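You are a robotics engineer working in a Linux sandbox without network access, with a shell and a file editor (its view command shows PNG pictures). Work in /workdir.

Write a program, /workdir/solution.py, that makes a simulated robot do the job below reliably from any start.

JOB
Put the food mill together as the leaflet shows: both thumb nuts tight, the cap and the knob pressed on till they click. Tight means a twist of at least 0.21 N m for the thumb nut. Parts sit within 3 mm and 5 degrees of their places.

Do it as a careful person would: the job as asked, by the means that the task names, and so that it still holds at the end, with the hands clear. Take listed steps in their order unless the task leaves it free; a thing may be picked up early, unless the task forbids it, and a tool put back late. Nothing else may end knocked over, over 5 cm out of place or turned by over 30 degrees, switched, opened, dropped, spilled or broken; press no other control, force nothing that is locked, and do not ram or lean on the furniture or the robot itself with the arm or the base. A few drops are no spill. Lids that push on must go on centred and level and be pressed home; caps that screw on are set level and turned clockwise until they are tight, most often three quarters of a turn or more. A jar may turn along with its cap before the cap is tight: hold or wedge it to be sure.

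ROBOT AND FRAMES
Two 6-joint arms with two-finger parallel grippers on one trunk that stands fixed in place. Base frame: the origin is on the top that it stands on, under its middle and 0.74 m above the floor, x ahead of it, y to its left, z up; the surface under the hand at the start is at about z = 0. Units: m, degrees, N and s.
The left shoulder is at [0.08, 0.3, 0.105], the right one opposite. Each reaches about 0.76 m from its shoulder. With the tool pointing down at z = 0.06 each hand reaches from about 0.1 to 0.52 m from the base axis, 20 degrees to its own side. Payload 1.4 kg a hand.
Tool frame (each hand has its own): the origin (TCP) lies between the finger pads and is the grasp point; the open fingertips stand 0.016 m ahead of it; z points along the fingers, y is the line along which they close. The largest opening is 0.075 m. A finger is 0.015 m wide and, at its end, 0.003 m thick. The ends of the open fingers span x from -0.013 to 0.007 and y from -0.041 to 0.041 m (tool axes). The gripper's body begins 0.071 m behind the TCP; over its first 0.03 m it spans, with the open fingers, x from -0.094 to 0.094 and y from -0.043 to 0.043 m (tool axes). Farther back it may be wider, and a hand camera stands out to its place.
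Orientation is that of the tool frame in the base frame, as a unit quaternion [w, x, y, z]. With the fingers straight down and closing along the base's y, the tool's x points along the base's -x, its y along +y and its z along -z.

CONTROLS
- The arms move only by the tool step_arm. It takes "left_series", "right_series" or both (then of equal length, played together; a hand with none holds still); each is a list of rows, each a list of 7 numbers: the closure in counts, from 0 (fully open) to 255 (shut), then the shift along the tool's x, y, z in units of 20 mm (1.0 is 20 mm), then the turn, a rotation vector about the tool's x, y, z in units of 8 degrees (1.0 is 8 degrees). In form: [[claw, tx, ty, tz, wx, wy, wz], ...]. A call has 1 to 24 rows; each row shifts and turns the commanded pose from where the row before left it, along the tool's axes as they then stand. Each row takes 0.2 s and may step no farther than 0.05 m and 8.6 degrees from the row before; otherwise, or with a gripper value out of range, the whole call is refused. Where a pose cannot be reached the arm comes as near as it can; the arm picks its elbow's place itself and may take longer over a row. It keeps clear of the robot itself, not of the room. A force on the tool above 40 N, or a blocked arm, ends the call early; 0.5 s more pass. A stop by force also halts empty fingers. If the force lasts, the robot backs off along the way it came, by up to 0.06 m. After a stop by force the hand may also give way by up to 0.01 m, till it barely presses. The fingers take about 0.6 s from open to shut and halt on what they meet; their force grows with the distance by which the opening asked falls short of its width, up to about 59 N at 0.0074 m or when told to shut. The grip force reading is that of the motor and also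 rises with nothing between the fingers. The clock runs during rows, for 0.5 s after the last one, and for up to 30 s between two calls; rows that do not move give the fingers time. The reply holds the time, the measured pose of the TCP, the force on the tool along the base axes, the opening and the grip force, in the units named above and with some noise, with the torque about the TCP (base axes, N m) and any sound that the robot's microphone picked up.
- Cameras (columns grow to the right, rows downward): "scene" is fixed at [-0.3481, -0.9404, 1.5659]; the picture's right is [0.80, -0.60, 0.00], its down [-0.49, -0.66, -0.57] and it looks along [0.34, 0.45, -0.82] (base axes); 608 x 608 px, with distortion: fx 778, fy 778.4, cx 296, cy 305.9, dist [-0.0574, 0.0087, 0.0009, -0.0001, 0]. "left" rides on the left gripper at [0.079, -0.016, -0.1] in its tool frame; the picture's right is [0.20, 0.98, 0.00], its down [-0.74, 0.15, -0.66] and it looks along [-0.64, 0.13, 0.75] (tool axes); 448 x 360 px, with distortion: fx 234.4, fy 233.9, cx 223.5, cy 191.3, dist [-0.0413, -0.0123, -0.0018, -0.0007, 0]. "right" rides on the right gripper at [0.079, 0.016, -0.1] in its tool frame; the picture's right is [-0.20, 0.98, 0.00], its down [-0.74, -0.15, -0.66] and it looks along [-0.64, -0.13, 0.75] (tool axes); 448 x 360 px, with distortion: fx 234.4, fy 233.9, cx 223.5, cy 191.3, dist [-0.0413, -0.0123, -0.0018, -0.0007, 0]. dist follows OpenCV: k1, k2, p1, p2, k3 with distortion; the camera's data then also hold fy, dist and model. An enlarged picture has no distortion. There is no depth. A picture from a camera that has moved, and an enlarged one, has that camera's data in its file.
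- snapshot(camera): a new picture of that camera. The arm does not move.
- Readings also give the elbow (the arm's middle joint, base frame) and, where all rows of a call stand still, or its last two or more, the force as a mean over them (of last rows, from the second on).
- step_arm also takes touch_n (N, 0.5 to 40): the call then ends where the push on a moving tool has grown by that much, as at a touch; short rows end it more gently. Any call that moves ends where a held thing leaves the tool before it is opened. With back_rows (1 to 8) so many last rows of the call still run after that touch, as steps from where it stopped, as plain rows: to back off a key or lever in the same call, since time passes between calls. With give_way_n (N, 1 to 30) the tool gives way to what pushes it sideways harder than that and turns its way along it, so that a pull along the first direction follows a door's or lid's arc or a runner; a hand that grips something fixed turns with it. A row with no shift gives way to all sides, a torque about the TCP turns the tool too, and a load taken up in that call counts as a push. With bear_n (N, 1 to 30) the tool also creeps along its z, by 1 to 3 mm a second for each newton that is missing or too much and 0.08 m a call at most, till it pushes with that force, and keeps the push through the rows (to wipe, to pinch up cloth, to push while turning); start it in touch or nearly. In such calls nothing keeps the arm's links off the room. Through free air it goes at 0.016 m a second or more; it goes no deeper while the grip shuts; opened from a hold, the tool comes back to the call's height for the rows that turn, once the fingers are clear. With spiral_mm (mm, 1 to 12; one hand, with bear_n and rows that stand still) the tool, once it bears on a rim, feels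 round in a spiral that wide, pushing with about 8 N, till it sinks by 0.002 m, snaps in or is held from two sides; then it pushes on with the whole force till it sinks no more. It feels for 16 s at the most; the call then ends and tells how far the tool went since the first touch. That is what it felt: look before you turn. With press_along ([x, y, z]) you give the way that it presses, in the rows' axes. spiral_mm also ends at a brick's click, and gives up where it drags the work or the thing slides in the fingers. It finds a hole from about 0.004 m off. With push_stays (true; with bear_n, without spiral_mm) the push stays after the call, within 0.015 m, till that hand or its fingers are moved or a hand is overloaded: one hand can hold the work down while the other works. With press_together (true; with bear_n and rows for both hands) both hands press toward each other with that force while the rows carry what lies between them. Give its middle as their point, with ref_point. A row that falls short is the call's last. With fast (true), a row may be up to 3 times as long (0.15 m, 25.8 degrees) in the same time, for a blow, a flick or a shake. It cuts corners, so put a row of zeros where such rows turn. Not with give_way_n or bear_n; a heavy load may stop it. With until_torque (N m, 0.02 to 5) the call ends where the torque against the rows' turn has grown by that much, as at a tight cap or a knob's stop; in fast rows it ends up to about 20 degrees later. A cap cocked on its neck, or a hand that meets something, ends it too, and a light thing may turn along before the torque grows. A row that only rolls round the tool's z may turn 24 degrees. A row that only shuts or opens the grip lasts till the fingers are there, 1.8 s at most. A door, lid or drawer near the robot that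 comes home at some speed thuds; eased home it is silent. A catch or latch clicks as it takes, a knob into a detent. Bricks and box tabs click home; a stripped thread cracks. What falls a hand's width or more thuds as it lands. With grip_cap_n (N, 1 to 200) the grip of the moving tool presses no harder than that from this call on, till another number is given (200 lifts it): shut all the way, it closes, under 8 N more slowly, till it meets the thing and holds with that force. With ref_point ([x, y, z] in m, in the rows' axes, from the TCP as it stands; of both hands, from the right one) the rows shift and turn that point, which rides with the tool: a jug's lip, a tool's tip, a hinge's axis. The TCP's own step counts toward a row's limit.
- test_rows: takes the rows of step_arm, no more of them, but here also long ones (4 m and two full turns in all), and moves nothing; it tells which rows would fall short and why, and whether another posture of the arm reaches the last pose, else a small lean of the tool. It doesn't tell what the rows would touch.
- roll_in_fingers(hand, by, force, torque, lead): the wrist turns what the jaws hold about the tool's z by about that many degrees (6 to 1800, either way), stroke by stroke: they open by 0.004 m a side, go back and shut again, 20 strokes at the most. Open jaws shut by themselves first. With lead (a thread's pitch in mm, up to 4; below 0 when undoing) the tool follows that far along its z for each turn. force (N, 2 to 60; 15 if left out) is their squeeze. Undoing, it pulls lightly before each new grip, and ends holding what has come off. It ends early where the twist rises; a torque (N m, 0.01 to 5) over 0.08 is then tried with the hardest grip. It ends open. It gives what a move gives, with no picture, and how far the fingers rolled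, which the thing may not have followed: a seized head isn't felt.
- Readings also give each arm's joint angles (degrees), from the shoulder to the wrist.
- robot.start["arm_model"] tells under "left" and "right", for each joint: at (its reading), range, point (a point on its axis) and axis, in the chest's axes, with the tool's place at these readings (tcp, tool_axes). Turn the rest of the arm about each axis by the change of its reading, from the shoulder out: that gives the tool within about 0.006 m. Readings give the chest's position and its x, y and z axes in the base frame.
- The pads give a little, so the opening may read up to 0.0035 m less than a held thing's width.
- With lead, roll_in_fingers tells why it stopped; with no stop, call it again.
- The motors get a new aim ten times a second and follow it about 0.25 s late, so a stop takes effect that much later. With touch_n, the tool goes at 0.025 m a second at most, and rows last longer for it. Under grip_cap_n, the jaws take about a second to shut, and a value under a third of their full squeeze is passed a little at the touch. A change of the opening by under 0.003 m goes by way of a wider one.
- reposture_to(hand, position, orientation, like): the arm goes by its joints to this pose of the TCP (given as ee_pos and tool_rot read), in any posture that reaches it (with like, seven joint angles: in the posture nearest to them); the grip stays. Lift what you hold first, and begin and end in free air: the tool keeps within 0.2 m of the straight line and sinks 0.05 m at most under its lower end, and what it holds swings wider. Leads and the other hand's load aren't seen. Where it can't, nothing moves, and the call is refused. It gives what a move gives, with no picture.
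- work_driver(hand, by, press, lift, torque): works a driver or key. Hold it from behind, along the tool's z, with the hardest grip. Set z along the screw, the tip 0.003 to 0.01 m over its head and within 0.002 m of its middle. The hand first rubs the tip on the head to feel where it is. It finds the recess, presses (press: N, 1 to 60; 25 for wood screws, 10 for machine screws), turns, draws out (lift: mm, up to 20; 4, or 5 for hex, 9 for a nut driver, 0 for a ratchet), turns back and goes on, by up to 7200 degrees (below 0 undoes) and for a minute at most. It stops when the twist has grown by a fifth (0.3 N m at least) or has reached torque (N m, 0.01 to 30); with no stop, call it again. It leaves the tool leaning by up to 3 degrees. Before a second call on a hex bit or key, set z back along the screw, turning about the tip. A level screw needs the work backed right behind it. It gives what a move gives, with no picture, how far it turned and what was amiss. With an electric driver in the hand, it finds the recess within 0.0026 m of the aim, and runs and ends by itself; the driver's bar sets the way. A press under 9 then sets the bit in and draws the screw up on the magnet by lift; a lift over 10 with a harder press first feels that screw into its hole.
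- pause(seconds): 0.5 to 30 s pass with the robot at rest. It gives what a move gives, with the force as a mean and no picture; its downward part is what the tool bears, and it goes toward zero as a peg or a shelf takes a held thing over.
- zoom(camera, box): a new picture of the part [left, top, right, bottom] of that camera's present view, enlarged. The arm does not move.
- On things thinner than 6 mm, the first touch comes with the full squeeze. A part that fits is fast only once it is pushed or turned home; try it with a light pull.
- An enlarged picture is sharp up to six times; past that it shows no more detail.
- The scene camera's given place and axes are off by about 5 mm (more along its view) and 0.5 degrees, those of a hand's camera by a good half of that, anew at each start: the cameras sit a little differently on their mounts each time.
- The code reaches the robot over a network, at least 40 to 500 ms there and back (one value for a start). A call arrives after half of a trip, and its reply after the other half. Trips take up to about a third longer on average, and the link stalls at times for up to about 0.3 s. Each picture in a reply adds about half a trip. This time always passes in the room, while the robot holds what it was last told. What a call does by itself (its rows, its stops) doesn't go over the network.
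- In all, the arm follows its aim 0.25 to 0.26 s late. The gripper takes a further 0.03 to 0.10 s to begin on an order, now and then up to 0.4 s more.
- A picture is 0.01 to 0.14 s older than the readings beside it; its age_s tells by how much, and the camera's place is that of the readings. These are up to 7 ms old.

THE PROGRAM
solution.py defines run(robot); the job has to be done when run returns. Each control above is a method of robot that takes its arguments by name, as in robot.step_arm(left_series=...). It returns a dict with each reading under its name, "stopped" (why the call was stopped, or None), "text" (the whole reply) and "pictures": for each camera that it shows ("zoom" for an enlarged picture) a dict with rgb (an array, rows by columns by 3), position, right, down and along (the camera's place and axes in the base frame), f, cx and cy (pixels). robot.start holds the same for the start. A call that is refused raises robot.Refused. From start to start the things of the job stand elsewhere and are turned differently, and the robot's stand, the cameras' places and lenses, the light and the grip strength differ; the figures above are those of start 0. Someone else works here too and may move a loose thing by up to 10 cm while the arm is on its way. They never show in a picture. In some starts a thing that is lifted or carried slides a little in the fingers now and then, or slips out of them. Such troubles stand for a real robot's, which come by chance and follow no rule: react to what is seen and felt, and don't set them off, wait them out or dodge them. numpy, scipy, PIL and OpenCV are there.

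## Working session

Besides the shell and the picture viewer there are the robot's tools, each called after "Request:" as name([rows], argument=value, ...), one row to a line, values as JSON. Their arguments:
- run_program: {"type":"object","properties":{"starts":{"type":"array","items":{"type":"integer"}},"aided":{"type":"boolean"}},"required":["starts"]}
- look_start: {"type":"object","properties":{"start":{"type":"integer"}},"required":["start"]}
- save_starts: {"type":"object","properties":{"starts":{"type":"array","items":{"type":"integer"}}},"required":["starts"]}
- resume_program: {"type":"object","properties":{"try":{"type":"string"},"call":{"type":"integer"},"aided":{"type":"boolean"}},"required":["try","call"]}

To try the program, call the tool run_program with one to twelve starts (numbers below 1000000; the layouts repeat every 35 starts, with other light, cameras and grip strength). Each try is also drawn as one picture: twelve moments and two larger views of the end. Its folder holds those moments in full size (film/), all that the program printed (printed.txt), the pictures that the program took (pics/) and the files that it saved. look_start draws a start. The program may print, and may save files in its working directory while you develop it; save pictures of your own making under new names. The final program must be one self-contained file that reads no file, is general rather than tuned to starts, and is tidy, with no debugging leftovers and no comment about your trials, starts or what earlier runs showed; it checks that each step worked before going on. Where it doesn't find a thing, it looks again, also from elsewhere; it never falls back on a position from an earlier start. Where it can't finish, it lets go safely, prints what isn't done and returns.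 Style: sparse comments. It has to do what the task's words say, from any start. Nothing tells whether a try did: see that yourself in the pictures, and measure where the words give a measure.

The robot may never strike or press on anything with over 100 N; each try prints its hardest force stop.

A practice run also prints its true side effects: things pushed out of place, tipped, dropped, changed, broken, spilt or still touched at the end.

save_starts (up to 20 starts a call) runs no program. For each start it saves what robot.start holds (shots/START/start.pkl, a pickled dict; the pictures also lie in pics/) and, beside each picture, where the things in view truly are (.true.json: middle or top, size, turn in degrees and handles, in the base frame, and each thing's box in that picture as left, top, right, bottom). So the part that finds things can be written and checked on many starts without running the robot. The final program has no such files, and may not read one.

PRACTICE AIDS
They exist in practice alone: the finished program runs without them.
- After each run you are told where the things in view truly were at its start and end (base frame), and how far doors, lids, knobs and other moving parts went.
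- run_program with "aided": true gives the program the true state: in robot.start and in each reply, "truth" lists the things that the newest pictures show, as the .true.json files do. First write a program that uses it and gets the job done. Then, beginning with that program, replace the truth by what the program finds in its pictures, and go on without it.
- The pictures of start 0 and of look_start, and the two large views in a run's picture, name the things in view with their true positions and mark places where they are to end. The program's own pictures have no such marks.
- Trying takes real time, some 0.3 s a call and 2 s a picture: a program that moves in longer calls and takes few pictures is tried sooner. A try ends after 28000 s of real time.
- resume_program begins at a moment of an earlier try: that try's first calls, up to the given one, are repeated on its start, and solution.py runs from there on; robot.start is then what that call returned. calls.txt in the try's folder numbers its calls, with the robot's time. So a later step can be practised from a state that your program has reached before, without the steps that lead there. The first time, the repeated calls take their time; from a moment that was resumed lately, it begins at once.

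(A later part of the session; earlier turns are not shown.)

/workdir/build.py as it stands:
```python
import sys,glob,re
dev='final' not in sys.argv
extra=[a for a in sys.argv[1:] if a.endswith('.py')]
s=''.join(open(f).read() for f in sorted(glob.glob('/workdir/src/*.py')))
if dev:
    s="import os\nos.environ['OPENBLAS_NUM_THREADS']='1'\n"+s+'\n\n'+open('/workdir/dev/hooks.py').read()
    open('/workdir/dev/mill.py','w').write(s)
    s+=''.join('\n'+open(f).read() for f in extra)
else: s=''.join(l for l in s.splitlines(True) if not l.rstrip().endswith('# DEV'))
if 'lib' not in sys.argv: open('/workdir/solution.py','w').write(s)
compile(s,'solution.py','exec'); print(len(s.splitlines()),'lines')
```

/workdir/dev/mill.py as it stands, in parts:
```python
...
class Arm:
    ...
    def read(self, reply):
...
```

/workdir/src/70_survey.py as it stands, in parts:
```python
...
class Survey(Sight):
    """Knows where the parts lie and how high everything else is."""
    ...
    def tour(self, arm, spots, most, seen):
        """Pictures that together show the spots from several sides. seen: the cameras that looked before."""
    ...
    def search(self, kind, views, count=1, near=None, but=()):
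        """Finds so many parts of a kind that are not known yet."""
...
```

Request:
run_program(starts=[1,2,4,5,6,8,9,13,15,18,19])

```text
start 1: the program crashed; ended at 172 s after 79 calls; force stops 0; side effects: none; picture: runs/010_start1/film.png
truly, at the start (base frame, m): catch bowl middle [0.392, -0.207, 0.039], turned -90.0 degrees; spacer tube middle [0.272, -0.147, 0.064], turned -90.0 degrees; spacer tube middle [0.207, -0.147, 0.064], turned -90.0 degrees; mill hopper middle [0.38, 0.323, 0.046], turned -90.0 degrees; sieve disc middle [0.198, 0.261, 0.028], turned -98.0 degrees; mill paddle middle [0.136, 0.391, 0.045], turned 75.0 degrees; thrust bush middle [0.122, 0.02, 0.014], turned 127.0 degrees; mill bridge middle [0.412, 0.038, 0.031], turned -90.0 degrees; mill crank middle [0.393, -0.337, 0.042], turned 0.0 degrees; thumb nut middle [0.109, -0.119, 0.009], turned 24.0 degrees; thumb nut middle [0.416, -0.397, 0.009], turned 76.0 degrees; spindle cap middle [0.182, -0.364, 0.025], turned 103.0 degrees; yellow t-shirt middle [0.608, -0.29, 0.039]; shirt basket middle [0.599, -0.3, 0.033], turned -90.0 degrees; mill leaflet middle [0.597, 0.124, 0.133], turned -91.0 degrees; red napkin middle [0.353, 0.562, 0.035]
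truly, at the end (base frame, m): catch bowl middle [0.392, -0.207, 0.039], turned -90.0 degrees; spacer tube middle [0.272, -0.147, 0.064], turned -90.0 degrees; spacer tube middle [0.207, -0.147, 0.064], turned -90.0 degrees; mill hopper middle [0.38, 0.323, 0.046], turned -90.0 degrees; sieve disc middle [0.198, 0.261, 0.028], turned -98.0 degrees; mill paddle middle [0.136, 0.391, 0.045], turned 75.0 degrees; thrust bush middle [0.122, 0.02, 0.014], turned 127.0 degrees; mill bridge middle [0.412, 0.038, 0.031], turned -90.0 degrees; mill crank middle [0.393, -0.337, 0.042], turned 0.0 degrees; thumb nut middle [0.109, -0.119, 0.009], turned 24.0 degrees; thumb nut middle [0.416, -0.397, 0.009], turned 76.0 degrees; spindle cap middle [0.182, -0.364, 0.025], turned 103.0 degrees; crank knob middle [0.201, -0.243, 0.037], turned 45.0 degrees; red napkin middle [0.353, 0.562, 0.035]; mill foot middle [0.257, 0.038, 0.085], turned -90.0 degrees; blue tea towel middle [0.407, 0.594, 0.019]
Traceback (most recent call last):
  File "solution.py", line 1317, in run
    dump(S, 'state.pkl', views)
    ~~~~^^^^^^^^^^^^^^^^^^^^^^^
  File "solution.py", line 1302, in dump
    pickle.dump((S, *extra), open(name, 'wb')); S.robot = r
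    ~~~~~~~~~~~^^^^^^^^^^^^^^^^^^^^^^^^^^^^^^^
_pickle.PicklingError: Can't pickle <class '<run_path>.Survey'>: import of module '<run_path>' failed

start 2: the program crashed; ended at 176 s after 84 calls; force stops 0; side effects: none; picture: runs/010_start2/film.png
truly, at the start (base frame, m): catch bowl middle [0.392, -0.207, 0.039], turned -90.0 degrees; spacer tube middle [0.272, -0.147, 0.064], turned -90.0 degrees; spacer tube middle [0.207, -0.147, 0.064], turned -90.0 degrees; mill hopper middle [0.38, 0.323, 0.046], turned -90.0 degrees; sieve disc middle [0.195, 0.293, 0.028], turned 144.0 degrees; mill paddle middle [0.166, 0.473, 0.044], turned 171.0 degrees; thrust bush middle [0.124, -0.242, 0.014], turned 110.0 degrees; mill bridge middle [0.412, 0.038, 0.031], turned -90.0 degrees; mill crank middle [0.393, -0.337, 0.042], turned 0.0 degrees; thumb nut middle [0.474, -0.029, 0.025], turned -168.0 degrees; thumb nut middle [0.402, -0.109, 0.025], turned 2.0 degrees; spindle cap middle [0.23, -0.366, 0.025], turned -170.0 degrees; crank knob middle [0.108, -0.122, 0.021], turned -177.0 degrees; yellow t-shirt middle [0.608, -0.29, 0.039]; shirt basket middle [0.599, -0.3, 0.033], turned -90.0 degrees; red napkin middle [0.353, 0.562, 0.035]
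truly, at the end (base frame, m): catch bowl middle [0.392, -0.207, 0.039], turned -90.0 degrees; spacer tube middle [0.272, -0.147, 0.064], turned -90.0 degrees; spacer tube middle [0.207, -0.147, 0.064], turned -90.0 degrees; mill hopper middle [0.38, 0.323, 0.046], turned -90.0 degrees; sieve disc middle [0.195, 0.293, 0.028], turned 144.0 degrees; mill paddle middle [0.166, 0.473, 0.044], turned 171.0 degrees; thrust bush middle [0.124, -0.242, 0.014], turned 110.0 degrees; mill bridge middle [0.412, 0.038, 0.031], turned -90.0 degrees; mill crank middle [0.393, -0.337, 0.042], turned 0.0 degrees; thumb nut middle [0.474, -0.029, 0.025], turned -168.0 degrees; thumb nut middle [0.402, -0.109, 0.025], turned 2.0 degrees; spindle cap middle [0.23, -0.366, 0.025], turned -170.0 degrees; crank knob middle [0.108, -0.122, 0.021], turned -177.0 degrees; red napkin middle [0.353, 0.562, 0.035]; blue tea towel middle [0.407, 0.594, 0.019]; linen basket middle [0.427, 0.573, 0.033], turned 0.0 degrees
Traceback (most recent call last):
  File "solution.py", line 1317, in run
    dump(S, 'state.pkl', views)
    ~~~~^^^^^^^^^^^^^^^^^^^^^^^
  File "solution.py", line 1302, in dump
    pickle.dump((S, *extra), open(name, 'wb')); S.robot = r
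    ~~~~~~~~~~~^^^^^^^^^^^^^^^^^^^^^^^^^^^^^^^
_pickle.PicklingError: Can't pickle <class '<run_path>.Survey'>: import of module '<run_path>' failed

start 4: the program crashed; ended at 218 s after 87 calls; force stops 0; side effects: none; picture: runs/010_start4/film.png
truly, at the start (base frame, m): catch bowl middle [0.392, -0.507, 0.039], turned -90.0 degrees; spacer tube middle [0.272, -0.447, 0.064], turned -90.0 degrees; spacer tube middle [0.207, -0.447, 0.064], turned -90.0 degrees; mill hopper middle [0.38, 0.023, 0.046], turned -90.0 degrees; sieve disc middle [0.232, -0.057, 0.028], turned -90.0 degrees; mill paddle middle [0.185, 0.11, 0.059], turned 6.0 degrees; thrust bush middle [0.252, -0.517, 0.03], turned 168.0 degrees; mill bridge middle [0.412, -0.262, 0.031], turned -90.0 degrees; mill crank middle [0.393, -0.637, 0.042], turned 0.0 degrees; thumb nut middle [0.41, -0.717, 0.009], turned 124.0 degrees; thumb nut middle [0.153, -0.498, 0.012], turned -19.0 degrees; spindle cap middle [0.122, -0.626, 0.009], turned -148.0 degrees; crank knob middle [0.217, -0.572, 0.037], turned 55.0 degrees; blue tea towel middle [0.407, 0.294, 0.019]; red napkin middle [0.353, 0.262, 0.035]; linen basket middle [0.427, 0.273, 0.033], turned 0.0 degrees
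truly, at the end (base frame, m): catch bowl middle [0.392, -0.507, 0.039], turned -90.0 degrees; spacer tube middle [0.272, -0.447, 0.064], turned -90.0 degrees; spacer tube middle [0.207, -0.447, 0.064], turned -90.0 degrees; mill hopper middle [0.38, 0.023, 0.046], turned -90.0 degrees; sieve disc middle [0.232, -0.057, 0.028], turned -90.0 degrees; mill paddle middle [0.185, 0.11, 0.059], turned 6.0 degrees; thrust bush middle [0.252, -0.517, 0.03], turned 168.0 degrees; mill bridge middle [0.412, -0.262, 0.031], turned -90.0 degrees; mill crank middle [0.393, -0.637, 0.042], turned 0.0 degrees; thumb nut middle [0.41, -0.717, 0.009], turned 124.0 degrees; thumb nut middle [0.153, -0.498, 0.012], turned -19.0 degrees; spindle cap middle [0.122, -0.626, 0.009], turned -148.0 degrees; crank knob middle [0.217, -0.572, 0.037], turned 55.0 degrees; mill foot middle [0.257, -0.262, 0.085], turned -90.0 degrees; red napkin middle [0.353, 0.262, 0.035]; mill board middle [0.322, -0.262, 0.016], turned -90.0 degrees
Traceback (most recent call last):
  File "solution.py", line 1317, in run
    dump(S, 'state.pkl', views)
    ~~~~^^^^^^^^^^^^^^^^^^^^^^^
  File "solution.py", line 1302, in dump
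    pickle.dump((S, *extra), open(name, 'wb')); S.robot = r
    ~~~~~~~~~~~^^^^^^^^^^^^^^^^^^^^^^^^^^^^^^^
_pickle.PicklingError: Can't pickle <class '<run_path>.Survey'>: import of module '<run_path>' failed

start 5: the program crashed; ended at 172 s after 83 calls; force stops 0; side effects: none; picture: runs/010_start5/film.png
truly, at the start (base frame, m): catch bowl middle [0.392, -0.507, 0.039], turned -90.0 degrees; spacer tube middle [0.272, -0.447, 0.064], turned -90.0 degrees; spacer tube middle [0.207, -0.447, 0.064], turned -90.0 degrees; mill hopper middle [0.38, 0.023, 0.046], turned -90.0 degrees; sieve disc middle [0.144, 0.018, 0.022], turned 87.0 degrees; mill paddle middle [0.197, 0.179, 0.045], turned 157.0 degrees; thrust bush middle [0.138, -0.526, 0.011], turned 79.0 degrees; mill bridge middle [0.412, -0.262, 0.031], turned -90.0 degrees; mill crank middle [0.393, -0.637, 0.042], turned 0.0 degrees; thumb nut middle [0.362, -0.376, 0.025], turned 135.0 degrees; thumb nut middle [0.154, -0.565, 0.012], turned 158.0 degrees; spindle cap middle [0.105, -0.505, 0.009], turned -91.0 degrees; crank knob middle [0.279, -0.542, 0.037], turned 119.0 degrees; red napkin middle [0.353, 0.262, 0.035]; blue tea towel middle [0.407, 0.294, 0.019]; linen basket middle [0.427, 0.273, 0.033], turned 0.0 degrees
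truly, at the end (base frame, m): catch bowl middle [0.392, -0.507, 0.039], turned -90.0 degrees; spacer tube middle [0.272, -0.447, 0.064], turned -90.0 degrees; spacer tube middle [0.207, -0.447, 0.064], turned -90.0 degrees; mill hopper middle [0.38, 0.023, 0.046], turned -90.0 degrees; sieve disc middle [0.144, 0.018, 0.022], turned 87.0 degrees; mill paddle middle [0.197, 0.179, 0.045], turned 157.0 degrees; thrust bush middle [0.138, -0.526, 0.011], turned 79.0 degrees; mill bridge middle [0.412, -0.262, 0.031], turned -90.0 degrees; mill crank middle [0.393, -0.637, 0.042], turned 0.0 degrees; thumb nut middle [0.362, -0.376, 0.025], turned 135.0 degrees; thumb nut middle [0.154, -0.565, 0.012], turned 158.0 degrees; spindle cap middle [0.105, -0.505, 0.009], turned -91.0 degrees; crank knob middle [0.279, -0.542, 0.037], turned 119.0 degrees; mill foot middle [0.257, -0.262, 0.085], turned -90.0 degrees; mill board middle [0.322, -0.262, 0.016], turned -90.0 degrees; red napkin middle [0.353, 0.262, 0.035]
Traceback (most recent call last):
  File "solution.py", line 1317, in run
    dump(S, 'state.pkl', views)
    ~~~~^^^^^^^^^^^^^^^^^^^^^^^
  File "solution.py", line 1302, in dump
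    pickle.dump((S, *extra), open(name, 'wb')); S.robot = r
    ~~~~~~~~~~~^^^^^^^^^^^^^^^^^^^^^^^^^^^^^^^
_pickle.PicklingError: Can't pickle <class '<run_path>.Survey'>: import of module '<run_path>' failed

start 6: the program crashed; ended at 184 s after 86 calls; force stops 0; side effects: none; picture: runs/010_start6/film.png
truly, at the start (base frame, m): catch bowl middle [0.392, -0.507, 0.039], turned -90.0 degrees; spacer tube middle [0.272, -0.447, 0.064], turned -90.0 degrees; spacer tube middle [0.207, -0.447, 0.064], turned -90.0 degrees; mill hopper middle [0.38, 0.023, 0.046], turned -90.0 degrees; sieve disc middle [0.159, 0.14, 0.026], turned 98.0 degrees; mill paddle middle [0.116, -0.008, 0.043], turned 73.0 degrees; thrust bush middle [0.177, -0.647, 0.03], turned -173.0 degrees; mill bridge middle [0.412, -0.262, 0.031], turned -90.0 degrees; mill crank middle [0.393, -0.637, 0.042], turned 0.0 degrees; thumb nut middle [0.214, -0.545, 0.025], turned 41.0 degrees; thumb nut middle [0.148, -0.493, 0.009], turned -144.0 degrees; spindle cap middle [0.357, -0.695, 0.009], turned 114.0 degrees; crank knob middle [0.29, -0.712, 0.021], turned 45.0 degrees; red napkin middle [0.353, 0.262, 0.035]; blue tea towel middle [0.407, 0.294, 0.019]; linen basket middle [0.427, 0.273, 0.033], turned 0.0 degrees
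truly, at the end (base frame, m): catch bowl middle [0.392, -0.507, 0.039], turned -90.0 degrees; spacer tube middle [0.272, -0.447, 0.064], turned -90.0 degrees; spacer tube middle [0.207, -0.447, 0.064], turned -90.0 degrees; mill hopper middle [0.38, 0.023, 0.046], turned -90.0 degrees; sieve disc middle [0.159, 0.14, 0.026], turned 98.0 degrees; mill paddle middle [0.116, -0.008, 0.043], turned 73.0 degrees; thrust bush middle [0.177, -0.647, 0.03], turned -173.0 degrees; mill bridge middle [0.412, -0.262, 0.031], turned -90.0 degrees; mill crank middle [0.393, -0.637, 0.042], turned 0.0 degrees; thumb nut middle [0.214, -0.545, 0.025], turned 41.0 degrees; thumb nut middle [0.148, -0.493, 0.009], turned -144.0 degrees; spindle cap middle [0.357, -0.695, 0.009], turned 114.0 degrees; crank knob middle [0.29, -0.712, 0.021], turned 45.0 degrees; mill foot middle [0.257, -0.262, 0.085], turned -90.0 degrees; mill board middle [0.322, -0.262, 0.016], turned -90.0 degrees; red napkin middle [0.353, 0.262, 0.035]
Traceback (most recent call last):
  File "solution.py", line 1317, in run
    dump(S, 'state.pkl', views)
    ~~~~^^^^^^^^^^^^^^^^^^^^^^^
  File "solution.py", line 1302, in dump
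    pickle.dump((S, *extra), open(name, 'wb')); S.robot = r
    ~~~~~~~~~~~^^^^^^^^^^^^^^^^^^^^^^^^^^^^^^^
_pickle.PicklingError: Can't pickle <class '<run_path>.Survey'>: import of module '<run_path>' failed

start 8: the program crashed; ended at 172 s after 86 calls; force stops 0; side effects: none; picture: runs/010_start8/film.png
truly, at the start (base frame, m): catch bowl middle [0.392, -0.507, 0.039], turned -90.0 degrees; spacer tube middle [0.272, -0.447, 0.064], turned -90.0 degrees; spacer tube middle [0.207, -0.447, 0.064], turned -90.0 degrees; mill hopper middle [0.38, 0.023, 0.046], turned -90.0 degrees; sieve disc middle [0.232, -0.057, 0.028], turned -90.0 degrees; mill paddle middle [0.208, 0.13, 0.059], turned -75.0 degrees; thrust bush middle [0.472, -0.379, 0.03], turned 123.0 degrees; mill bridge middle [0.412, -0.262, 0.031], turned -90.0 degrees; mill crank middle [0.393, -0.637, 0.042], turned 0.0 degrees; thumb nut middle [0.436, -0.701, 0.009], turned 124.0 degrees; thumb nut middle [0.138, -0.563, 0.015], turned -87.0 degrees; spindle cap middle [0.245, -0.654, 0.025], turned 114.0 degrees; crank knob middle [0.17, -0.645, 0.037], turned 38.0 degrees; blue tea towel middle [0.407, 0.294, 0.019]; red napkin middle [0.353, 0.262, 0.035]; linen basket middle [0.427, 0.273, 0.033], turned 0.0 degrees
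truly, at the end (base frame, m): catch bowl middle [0.392, -0.507, 0.039], turned -90.0 degrees; spacer tube middle [0.272, -0.447, 0.064], turned -90.0 degrees; spacer tube middle [0.207, -0.447, 0.064], turned -90.0 degrees; mill hopper middle [0.38, 0.023, 0.046], turned -90.0 degrees; sieve disc middle [0.232, -0.057, 0.028], turned -90.0 degrees; mill paddle middle [0.208, 0.13, 0.059], turned -75.0 degrees; thrust bush middle [0.472, -0.379, 0.03], turned 123.0 degrees; mill bridge middle [0.412, -0.262, 0.031], turned -90.0 degrees; mill crank middle [0.393, -0.637, 0.042], turned 0.0 degrees; thumb nut middle [0.436, -0.701, 0.009], turned 124.0 degrees; thumb nut middle [0.138, -0.563, 0.015], turned -87.0 degrees; spindle cap middle [0.245, -0.654, 0.025], turned 114.0 degrees; crank knob middle [0.17, -0.645, 0.037], turned 38.0 degrees; mill foot middle [0.257, -0.262, 0.085], turned -90.0 degrees; mill board middle [0.322, -0.262, 0.016], turned -90.0 degrees; red napkin middle [0.353, 0.262, 0.035]
Traceback (most recent call last):
  File "solution.py", line 1317, in run
    dump(S, 'state.pkl', views)
    ~~~~^^^^^^^^^^^^^^^^^^^^^^^
  File "solution.py", line 1302, in dump
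    pickle.dump((S, *extra), open(name, 'wb')); S.robot = r
    ~~~~~~~~~~~^^^^^^^^^^^^^^^^^^^^^^^^^^^^^^^
_pickle.PicklingError: Can't pickle <class '<run_path>.Survey'>: import of module '<run_path>' failed

start 9: the program ran to its end; ended at 102 s after 52 calls; force stops 0; side effects: none; picture: runs/010_start9/film.png
truly, at the start (base frame, m): catch bowl middle [0.392, -0.507, 0.039], turned -90.0 degrees; spacer tube middle [0.272, -0.447, 0.064], turned -90.0 degrees; spacer tube middle [0.207, -0.447, 0.064], turned -90.0 degrees; mill hopper middle [0.38, 0.023, 0.046], turned -90.0 degrees; sieve disc middle [0.205, -0.041, 0.028], turned 76.0 degrees; mill paddle middle [0.138, 0.108, 0.045], turned -125.0 degrees; thrust bush middle [0.444, -0.691, 0.014], turned 81.0 degrees; mill bridge middle [0.412, -0.262, 0.031], turned -90.0 degrees; mill crank middle [0.393, -0.637, 0.042], turned 0.0 degrees; thumb nut middle [0.256, -0.574, 0.025], turned -116.0 degrees; thumb nut middle [0.397, -0.707, 0.009], turned 35.0 degrees; spindle cap middle [0.459, -0.372, 0.025], turned -21.0 degrees; crank knob middle [0.325, -0.789, 0.015], turned 10.0 degrees; red napkin middle [0.353, 0.262, 0.035]; blue tea towel middle [0.407, 0.294, 0.019]; linen basket middle [0.427, 0.273, 0.033], turned 0.0 degrees
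truly, at the end (base frame, m): catch bowl middle [0.392, -0.507, 0.039], turned -90.0 degrees; spacer tube middle [0.272, -0.447, 0.064], turned -90.0 degrees; spacer tube middle [0.207, -0.447, 0.064], turned -90.0 degrees; mill hopper middle [0.38, 0.023, 0.046], turned -90.0 degrees; sieve disc middle [0.205, -0.041, 0.028], turned 76.0 degrees; mill paddle middle [0.138, 0.108, 0.045], turned -125.0 degrees; thrust bush middle [0.444, -0.691, 0.014], turned 81.0 degrees; mill bridge middle [0.412, -0.262, 0.031], turned -90.0 degrees; mill crank middle [0.393, -0.637, 0.042], turned 0.0 degrees; thumb nut middle [0.256, -0.574, 0.025], turned -116.0 degrees; spindle cap middle [0.459, -0.372, 0.025], turned -21.0 degrees; crank knob middle [0.325, -0.789, 0.015], turned 10.0 degrees; mill foot middle [0.257, -0.262, 0.085], turned -90.0 degrees; mill board middle [0.322, -0.262, 0.016], turned -90.0 degrees
FAILED

start 13: the program ran to its end; ended at 128 s after 60 calls; force stops 0; side effects: none; picture: runs/010_start13/film.png
truly, at the start (base frame, m): catch bowl middle [0.392, -0.257, 0.039], turned -90.0 degrees; spacer tube middle [0.272, -0.197, 0.064], turned -90.0 degrees; mill hopper middle [0.38, 0.273, 0.046], turned -90.0 degrees; sieve disc middle [0.197, 0.195, 0.028], turned -55.0 degrees; mill paddle middle [0.207, 0.374, 0.059], turned 14.0 degrees; thrust bush middle [0.367, -0.442, 0.014], turned 24.0 degrees; mill bridge middle [0.412, -0.012, 0.031], turned -90.0 degrees; mill crank middle [0.393, -0.387, 0.042], turned 0.0 degrees; thumb nut middle [0.439, -0.437, 0.012], turned -135.0 degrees; thumb nut middle [0.152, 0.004, 0.009], turned -74.0 degrees; spindle cap middle [0.133, -0.332, 0.009], turned 23.0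 degrees; crank knob middle [0.306, -0.475, 0.021], turned -178.0 degrees; yellow t-shirt middle [0.608, -0.34, 0.039]; shirt basket middle [0.599, -0.35, 0.033], turned -90.0 degrees; red napkin middle [0.353, 0.512, 0.035]; linen basket middle [0.427, 0.523, 0.033], turned 0.0 degrees
truly, at the end (base frame, m): catch bowl middle [0.392, -0.257, 0.039], turned -90.0 degrees; spacer tube middle [0.272, -0.197, 0.064], turned -90.0 degrees; spacer tube middle [0.207, -0.197, 0.064], turned -90.0 degrees; mill hopper middle [0.38, 0.273, 0.046], turned -90.0 degrees; sieve disc middle [0.197, 0.195, 0.028], turned -55.0 degrees; mill paddle middle [0.207, 0.374, 0.059], turned 14.0 degrees; thrust bush middle [0.367, -0.442, 0.014], turned 24.0 degrees; mill bridge middle [0.412, -0.012, 0.031], turned -90.0 degrees; mill crank middle [0.393, -0.387, 0.042], turned 0.0 degrees; thumb nut middle [0.439, -0.437, 0.012], turned -135.0 degrees; spindle cap middle [0.133, -0.332, 0.009], turned 23.0 degrees; crank knob middle [0.306, -0.475, 0.021], turned -178.0 degrees; mill foot middle [0.257, -0.012, 0.085], turned -90.0 degrees; mill board middle [0.322, -0.012, 0.016], turned -90.0 degrees; yellow t-shirt middle [0.608, -0.34, 0.039]
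FAILED

start 15: the program crashed; ended at 167 s after 85 calls; force stops 0; side effects: none; picture: runs/010_start15/film.png
truly, at the start (base frame, m): catch bowl middle [0.379, -0.508, 0.039], turned 93.0 degrees; spacer tube middle [0.272, -0.447, 0.064], turned -90.0 degrees; spacer tube middle [0.207, -0.447, 0.064], turned -90.0 degrees; mill hopper middle [0.38, 0.023, 0.046], turned -90.0 degrees; sieve disc middle [0.22, -0.074, 0.028], turned 87.0 degrees; mill paddle middle [0.132, 0.067, 0.045], turned 79.0 degrees; thrust bush middle [0.131, -0.598, 0.011], turned -89.0 degrees; mill bridge middle [0.412, -0.262, 0.031], turned -90.0 degrees; mill crank middle [0.393, -0.637, 0.042], turned 0.0 degrees; thumb nut middle [0.264, -0.735, 0.009], turned 171.0 degrees; spindle cap middle [0.38, -0.71, 0.009], turned 10.0 degrees; crank knob middle [0.23, -0.708, 0.015], turned -55.0 degrees; red napkin middle [0.353, 0.262, 0.035]; blue tea towel middle [0.407, 0.294, 0.019]; linen basket middle [0.427, 0.273, 0.033], turned 0.0 degrees; green dish cloth middle [0.489, 0.277, 0.032]
truly, at the end (base frame, m): catch bowl middle [0.379, -0.508, 0.039], turned 93.0 degrees; spacer tube middle [0.272, -0.447, 0.064], turned -90.0 degrees; spacer tube middle [0.207, -0.447, 0.064], turned -90.0 degrees; mill hopper middle [0.38, 0.023, 0.046], turned -90.0 degrees; sieve disc middle [0.22, -0.074, 0.028], turned 87.0 degrees; mill paddle middle [0.132, 0.067, 0.045], turned 79.0 degrees; thrust bush middle [0.131, -0.598, 0.011], turned -89.0 degrees; mill bridge middle [0.412, -0.262, 0.031], turned -90.0 degrees; mill crank middle [0.393, -0.637, 0.042], turned 0.0 degrees; thumb nut middle [0.264, -0.735, 0.009], turned 171.0 degrees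; thumb nut middle [0.146, -0.29, 0.009], turned 98.0 degrees; spindle cap middle [0.38, -0.71, 0.009], turned 10.0 degrees; crank knob middle [0.23, -0.708, 0.015], turned -55.0 degrees; mill foot middle [0.257, -0.262, 0.085], turned -90.0 degrees; mill board middle [0.322, -0.262, 0.016], turned -90.0 degrees; red napkin middle [0.353, 0.262, 0.035]
Traceback (most recent call last):
  File "solution.py", line 1317, in run
    dump(S, 'state.pkl', views)
    ~~~~^^^^^^^^^^^^^^^^^^^^^^^
  File "solution.py", line 1302, in dump
    pickle.dump((S, *extra), open(name, 'wb')); S.robot = r
    ~~~~~~~~~~~^^^^^^^^^^^^^^^^^^^^^^^^^^^^^^^
_pickle.PicklingError: Can't pickle <class '<run_path>.Survey'>: import of module '<run_path>' failed

start 18: the program crashed; ended at 174 s after 86 calls; force stops 0; side effects: none; picture: runs/010_start18/film.png
truly, at the start (base frame, m): catch bowl middle [0.392, -0.307, 0.039], turned -90.0 degrees; spacer tube middle [0.272, -0.247, 0.064], turned -90.0 degrees; spacer tube middle [0.207, -0.247, 0.064], turned -90.0 degrees; mill hopper middle [0.38, 0.223, 0.046], turned -90.0 degrees; sieve disc middle [0.202, 0.363, 0.024], turned -157.0 degrees; mill paddle middle [0.122, 0.024, 0.043], turned -178.0 degrees; thrust bush middle [0.494, -0.197, 0.011], turned -86.0 degrees; mill bridge middle [0.412, -0.062, 0.031], turned -90.0 degrees; mill crank middle [0.393, -0.437, 0.042], turned 0.0 degrees; thumb nut middle [0.22, -0.506, 0.009], turned 79.0 degrees; spindle cap middle [0.113, -0.236, 0.009], turned 140.0 degrees; crank knob middle [0.135, -0.126, 0.021], turned -23.0 degrees; red napkin middle [0.353, 0.462, 0.035]; linen basket middle [0.427, 0.473, 0.033], turned 0.0 degrees; green dish cloth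 middle [0.489, 0.477, 0.032]; blue tea towel middle [0.407, 0.494, 0.019]
truly, at the end (base frame, m): catch bowl middle [0.392, -0.307, 0.039], turned -90.0 degrees; spacer tube middle [0.272, -0.247, 0.064], turned -90.0 degrees; spacer tube middle [0.207, -0.247, 0.064], turned -90.0 degrees; mill hopper middle [0.38, 0.223, 0.046], turned -90.0 degrees; sieve disc middle [0.202, 0.363, 0.024], turned -157.0 degrees; mill paddle middle [0.122, 0.024, 0.043], turned -178.0 degrees; thrust bush middle [0.494, -0.197, 0.011], turned -86.0 degrees; mill bridge middle [0.412, -0.062, 0.031], turned -90.0 degrees; mill crank middle [0.393, -0.437, 0.042], turned 0.0 degrees; thumb nut middle [0.22, -0.506, 0.009], turned 79.0 degrees; thumb nut middle [0.116, -0.404, 0.009], turned 27.0 degrees; spindle cap middle [0.113, -0.236, 0.009], turned 140.0 degrees; crank knob middle [0.135, -0.126, 0.021], turned -23.0 degrees; red napkin middle [0.353, 0.462, 0.035]; blue tea towel middle [0.407, 0.494, 0.019]; linen basket middle [0.427, 0.473, 0.033], turned 0.0 degrees
Traceback (most recent call last):
  File "solution.py", line 1317, in run
    dump(S, 'state.pkl', views)
    ~~~~^^^^^^^^^^^^^^^^^^^^^^^
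  File "solution.py", line 1302, in dump
    pickle.dump((S, *extra), open(name, 'wb')); S.robot = r
    ~~~~~~~~~~~^^^^^^^^^^^^^^^^^^^^^^^^^^^^^^^
_pickle.PicklingError: Can't pickle <class '<run_path>.Survey'>: import of module '<run_path>' failed

start 19: the program crashed; ended at 162 s after 84 calls; force stops 0; side effects: none; picture: runs/010_start19/film.png
truly, at the start (base frame, m): catch bowl middle [0.392, -0.507, 0.039], turned -90.0 degrees; spacer tube middle [0.272, -0.447, 0.064], turned -90.0 degrees; spacer tube middle [0.207, -0.447, 0.064], turned -90.0 degrees; mill hopper middle [0.38, 0.023, 0.046], turned -90.0 degrees; sieve disc middle [0.14, -0.027, 0.022], turned -166.0 degrees; mill paddle middle [0.136, 0.121, 0.051], turned 139.0 degrees; thrust bush middle [0.145, -0.536, 0.011], turned -102.0 degrees; mill bridge middle [0.412, -0.262, 0.031], turned -90.0 degrees; mill crank middle [0.393, -0.637, 0.042], turned 0.0 degrees; thumb nut middle [0.45, -0.702, 0.009], turned -136.0 degrees; thumb nut middle [0.257, -0.723, 0.009], turned 34.0 degrees; spindle cap middle [0.108, -0.526, 0.009], turned -165.0 degrees; crank knob middle [0.29, -0.649, 0.037], turned -26.0 degrees; blue tea towel middle [0.407, 0.294, 0.019]; red napkin middle [0.353, 0.262, 0.035]; linen basket middle [0.427, 0.273, 0.033], turned 0.0 degrees
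truly, at the end (base frame, m): catch bowl middle [0.392, -0.507, 0.039], turned -90.0 degrees; spacer tube middle [0.272, -0.447, 0.064], turned -90.0 degrees; spacer tube middle [0.207, -0.447, 0.064], turned -90.0 degrees; mill hopper middle [0.38, 0.023, 0.046], turned -90.0 degrees; sieve disc middle [0.14, -0.027, 0.022], turned -166.0 degrees; mill paddle middle [0.136, 0.121, 0.051], turned 139.0 degrees; thrust bush middle [0.145, -0.536, 0.011], turned -102.0 degrees; mill bridge middle [0.412, -0.262, 0.031], turned -90.0 degrees; mill crank middle [0.393, -0.637, 0.042], turned 0.0 degrees; thumb nut middle [0.45, -0.702, 0.009], turned -136.0 degrees; thumb nut middle [0.257, -0.723, 0.009], turned 34.0 degrees; spindle cap middle [0.108, -0.526, 0.009], turned -165.0 degrees; crank knob middle [0.29, -0.649, 0.037], turned -26.0 degrees; mill foot middle [0.257, -0.262, 0.085], turned -90.0 degrees; mill board middle [0.322, -0.262, 0.016], turned -90.0 degrees; red napkin middle [0.353, 0.262, 0.035]
Traceback (most recent call last):
  File "solution.py", line 1317, in run
    dump(S, 'state.pkl', views)
    ~~~~^^^^^^^^^^^^^^^^^^^^^^^
  File "solution.py", line 1302, in dump
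    pickle.dump((S, *extra), open(name, 'wb')); S.robot = r
    ~~~~~~~~~~~^^^^^^^^^^^^^^^^^^^^^^^^^^^^^^^
_pickle.PicklingError: Can't pickle <class '<run_path>.Survey'>: import of module '<run_path>' failed
```

```bash
cd /workdir
python3 - <<'E'
s=open('/workdir/build.py').read()
s=s.replace('''s="import os\\nos.environ['OPENBLAS_NUM_THREADS']='1'\\n"+s''','''s="import os,sys\\nos.environ['OPENBLAS_NUM_THREADS']='1'\\nif __name__!='mill':\\n    __name__='mill'; _m=type(sys)('mill'); _g=globals()\\n    def _get(n):\\n        if n in _g: return _g[n]\\n        raise AttributeError(n)\\n    _m.__getattr__=_get; sys.modules['mill']=_m\\n"+s''')
open('/workdir/build.py','w').write(s)
E
for s in 9 13; do grep -v "cal (\|lens" runs/010_start$s/log.txt | cut -c1-200 | grep -v "File\|\^\^"; tail -3 runs/010_start$s/calls.txt; done; for s in 1 2 4 5 6 8 15 18 19; do tail -1 runs/010_start$s/log.txt; done
```

```text
  65.9 #35 c6 foot 1.073 [ 0.256 -0.264] [ -0.  -0. -90.]
 101.9 #52 c12 move stopped None [ 2.641  1.524 -0.705 -1.436 -1.262 -6.687]
 101.9 #52 c12 Traceback (most recent call last):
    try: views = S.get_bearings()
    views += self.tour(arm, spots, 11, [view.T for view in views if view.arm])
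    if self.go(arm, q[k], space):
    raise Trouble(f'the {arm.name} arm was stopped on its way')
<run_path>.Trouble: the left arm was stopped on its way

50 99.0 s step_arm
51 99.2 s snapshot
52 101.9 s step_arm
  65.4 #35 c6 foot 1.194 [0.264 0.   ] [ -0.  -0. -90.]
 127.8 #60 c13 move stopped None [ 5.138 -0.837  0.171  0.853  2.23   0.813]
 127.8 #60 c13 Traceback (most recent call last):
    try: views = S.get_bearings()
    views += self.tour(arm, spots, 11, [view.T for view in views if view.arm])
    if self.go(arm, q[k], space):
    raise Trouble(f'the {arm.name} arm was stopped on its way')
<run_path>.Trouble: the left arm was stopped on its way

58 120.8 s snapshot
59 126.4 s step_arm
60 127.8 s step_arm
 171.6 #79 c18 cal (4, 3) [-0.3  0.2 -0.5 -1.7 -2.4  0.2 -1.2  1.7 -0.3] [-0.2  0.2 -0.6  2.1 -0.8 -2.3  1.1 -1.7  3.1] [ 0.256  0.038 -0.001] -89.853 0.557
 175.5 #84 c19 cal (4, 3) [ 0.5  0.4 -2.   2.7  1.3  2.5  0.8  1.6  2.7] [-0.   0.4  0.4  3.6  0.2  2.2 -0.9 -1.6 -0.2] [ 0.26   0.037 -0.001] -90.357 0.612
 218.2 #87 c24 cal (4, 3) [ 0.1  1.   0.9  3.7 -0.3  1.5  0.2  0.4 -5.5] [-0.   0.1 -0.2  1.3 -0.2 -1.2 -0.4 -0.7  1.4] [ 0.256 -0.264  0.001] -90.129 0.585
 172.0 #83 c20 cal (4, 3) [ 0.   0.5 -0.  -1.8  0.2 -1.8 -0.1 -0.2 -1.4] [ 0.1 -0.4  0.2  1.8 -0.2  3.4  0.2  0.   2.9] [ 0.258 -0.263 -0.   ] -89.897 0.611
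 183.6 #86 c20 cal (4, 3) [-0.4  0.9 -0.3 -2.8 -1.6  0.9 -0.2  0.9 -2. ] [ 0.6  0.3  1.2 -0.1  1.2 -2.6  0.3 -1.  -3.1] [ 0.256 -0.264  0.   ] -90.045 0.603
 171.5 #86 c21 cal (4, 3) [ 0.1  1.2 -0.4  1.   0.1 -1.1 -0.   1.1 -1.8] [-0.1  0.   0.4  2.  -0.6  2.1 -0.4 -1.3  0.6] [ 0.258 -0.265 -0.   ] -90.208 0.524
 167.1 #85 c20 cal (4, 3) [ 0.3  0.7  1.7 -1.7  1.2 -4.1 -0.1  2.3 -1.8] [-0.2  0.3 -0.4  2.1 -0.1 -0.4  0.  -2.5  0.2] [ 0.257 -0.264 -0.   ] -90.304 0.643
 173.6 #86 c19 cal (4, 3) [-0.6 -0.1  0.   2.  -3.9 -0.6 -1.7  1.5  1. ] [-0.   0.2 -0.7  0.8 -0.2 -1.5  1.3 -0.8 -0.2] [ 0.257 -0.063 -0.001] -89.794 0.612
 162.2 #84 c19 cal (4, 3) [-0.3  1.2  0.3 -1.  -2.2  5.5 -1.1  3.  -2.1] [-0.6 -0.2 -0.1  1.8 -2.2  1.1  0.7 -2.8  1.2] [ 0.257 -0.265 -0.   ] -89.968 0.628
```

```bash
cd /workdir && ls && wc -l src/*.py dev/*.py && cat build.py
```

```text
build.py
dev
mont.py
pics
runs
shots
solution.py
src
start0
t1.py
t2.py
tab.py
    92 src/10_geo.py
   137 src/20_shapes.py
   213 src/30_vision.py
   184 src/40_arm.py
   127 src/50_space.py
   200 src/60_sight.py
   265 src/70_survey.py
    42 dev/ba.py
    40 dev/ex.py
    26 dev/fitfinger.py
    30 dev/fitshape.py
    88 dev/hooks.py
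    51 dev/kin.py
     7 dev/lg.py
  1310 dev/mill.py
    19 dev/plot.py
    14 dev/run_cal.py
    52 dev/shapes.py
   145 dev/vis.py
  3042 total
import sys,glob,re
dev='final' not in sys.argv
extra=[a for a in sys.argv[1:] if a.endswith('.py')]
s=''.join(open(f).read() for f in sorted(glob.glob('/workdir/src/*.py')))
if dev:
    s="import os,sys\nos.environ['OPENBLAS_NUM_THREADS']='1'\nif __name__!='mill':\n    __name__='mill'; _m=type(sys)('mill'); _g=globals()\n    def _get(n):\n        if n in _g: return _g[n]\n        raise AttributeError(n)\n    _m.__getattr__=_get; sys.modules['mill']=_m\n"+s+'\n\n'+open('/workdir/dev/hooks.py').read()
    open('/workdir/dev/mill.py','w').write(s)
    s+=''.join('\n'+open(f).read() for f in extra)
else: s=''.join(l for l in s.splitlines(True) if not l.rstrip().endswith('# DEV'))
if 'lib' not in sys.argv: open('/workdir/solution.py','w').write(s)
compile(s,'solution.py','exec'); print(len(s.splitlines()),'lines')
```

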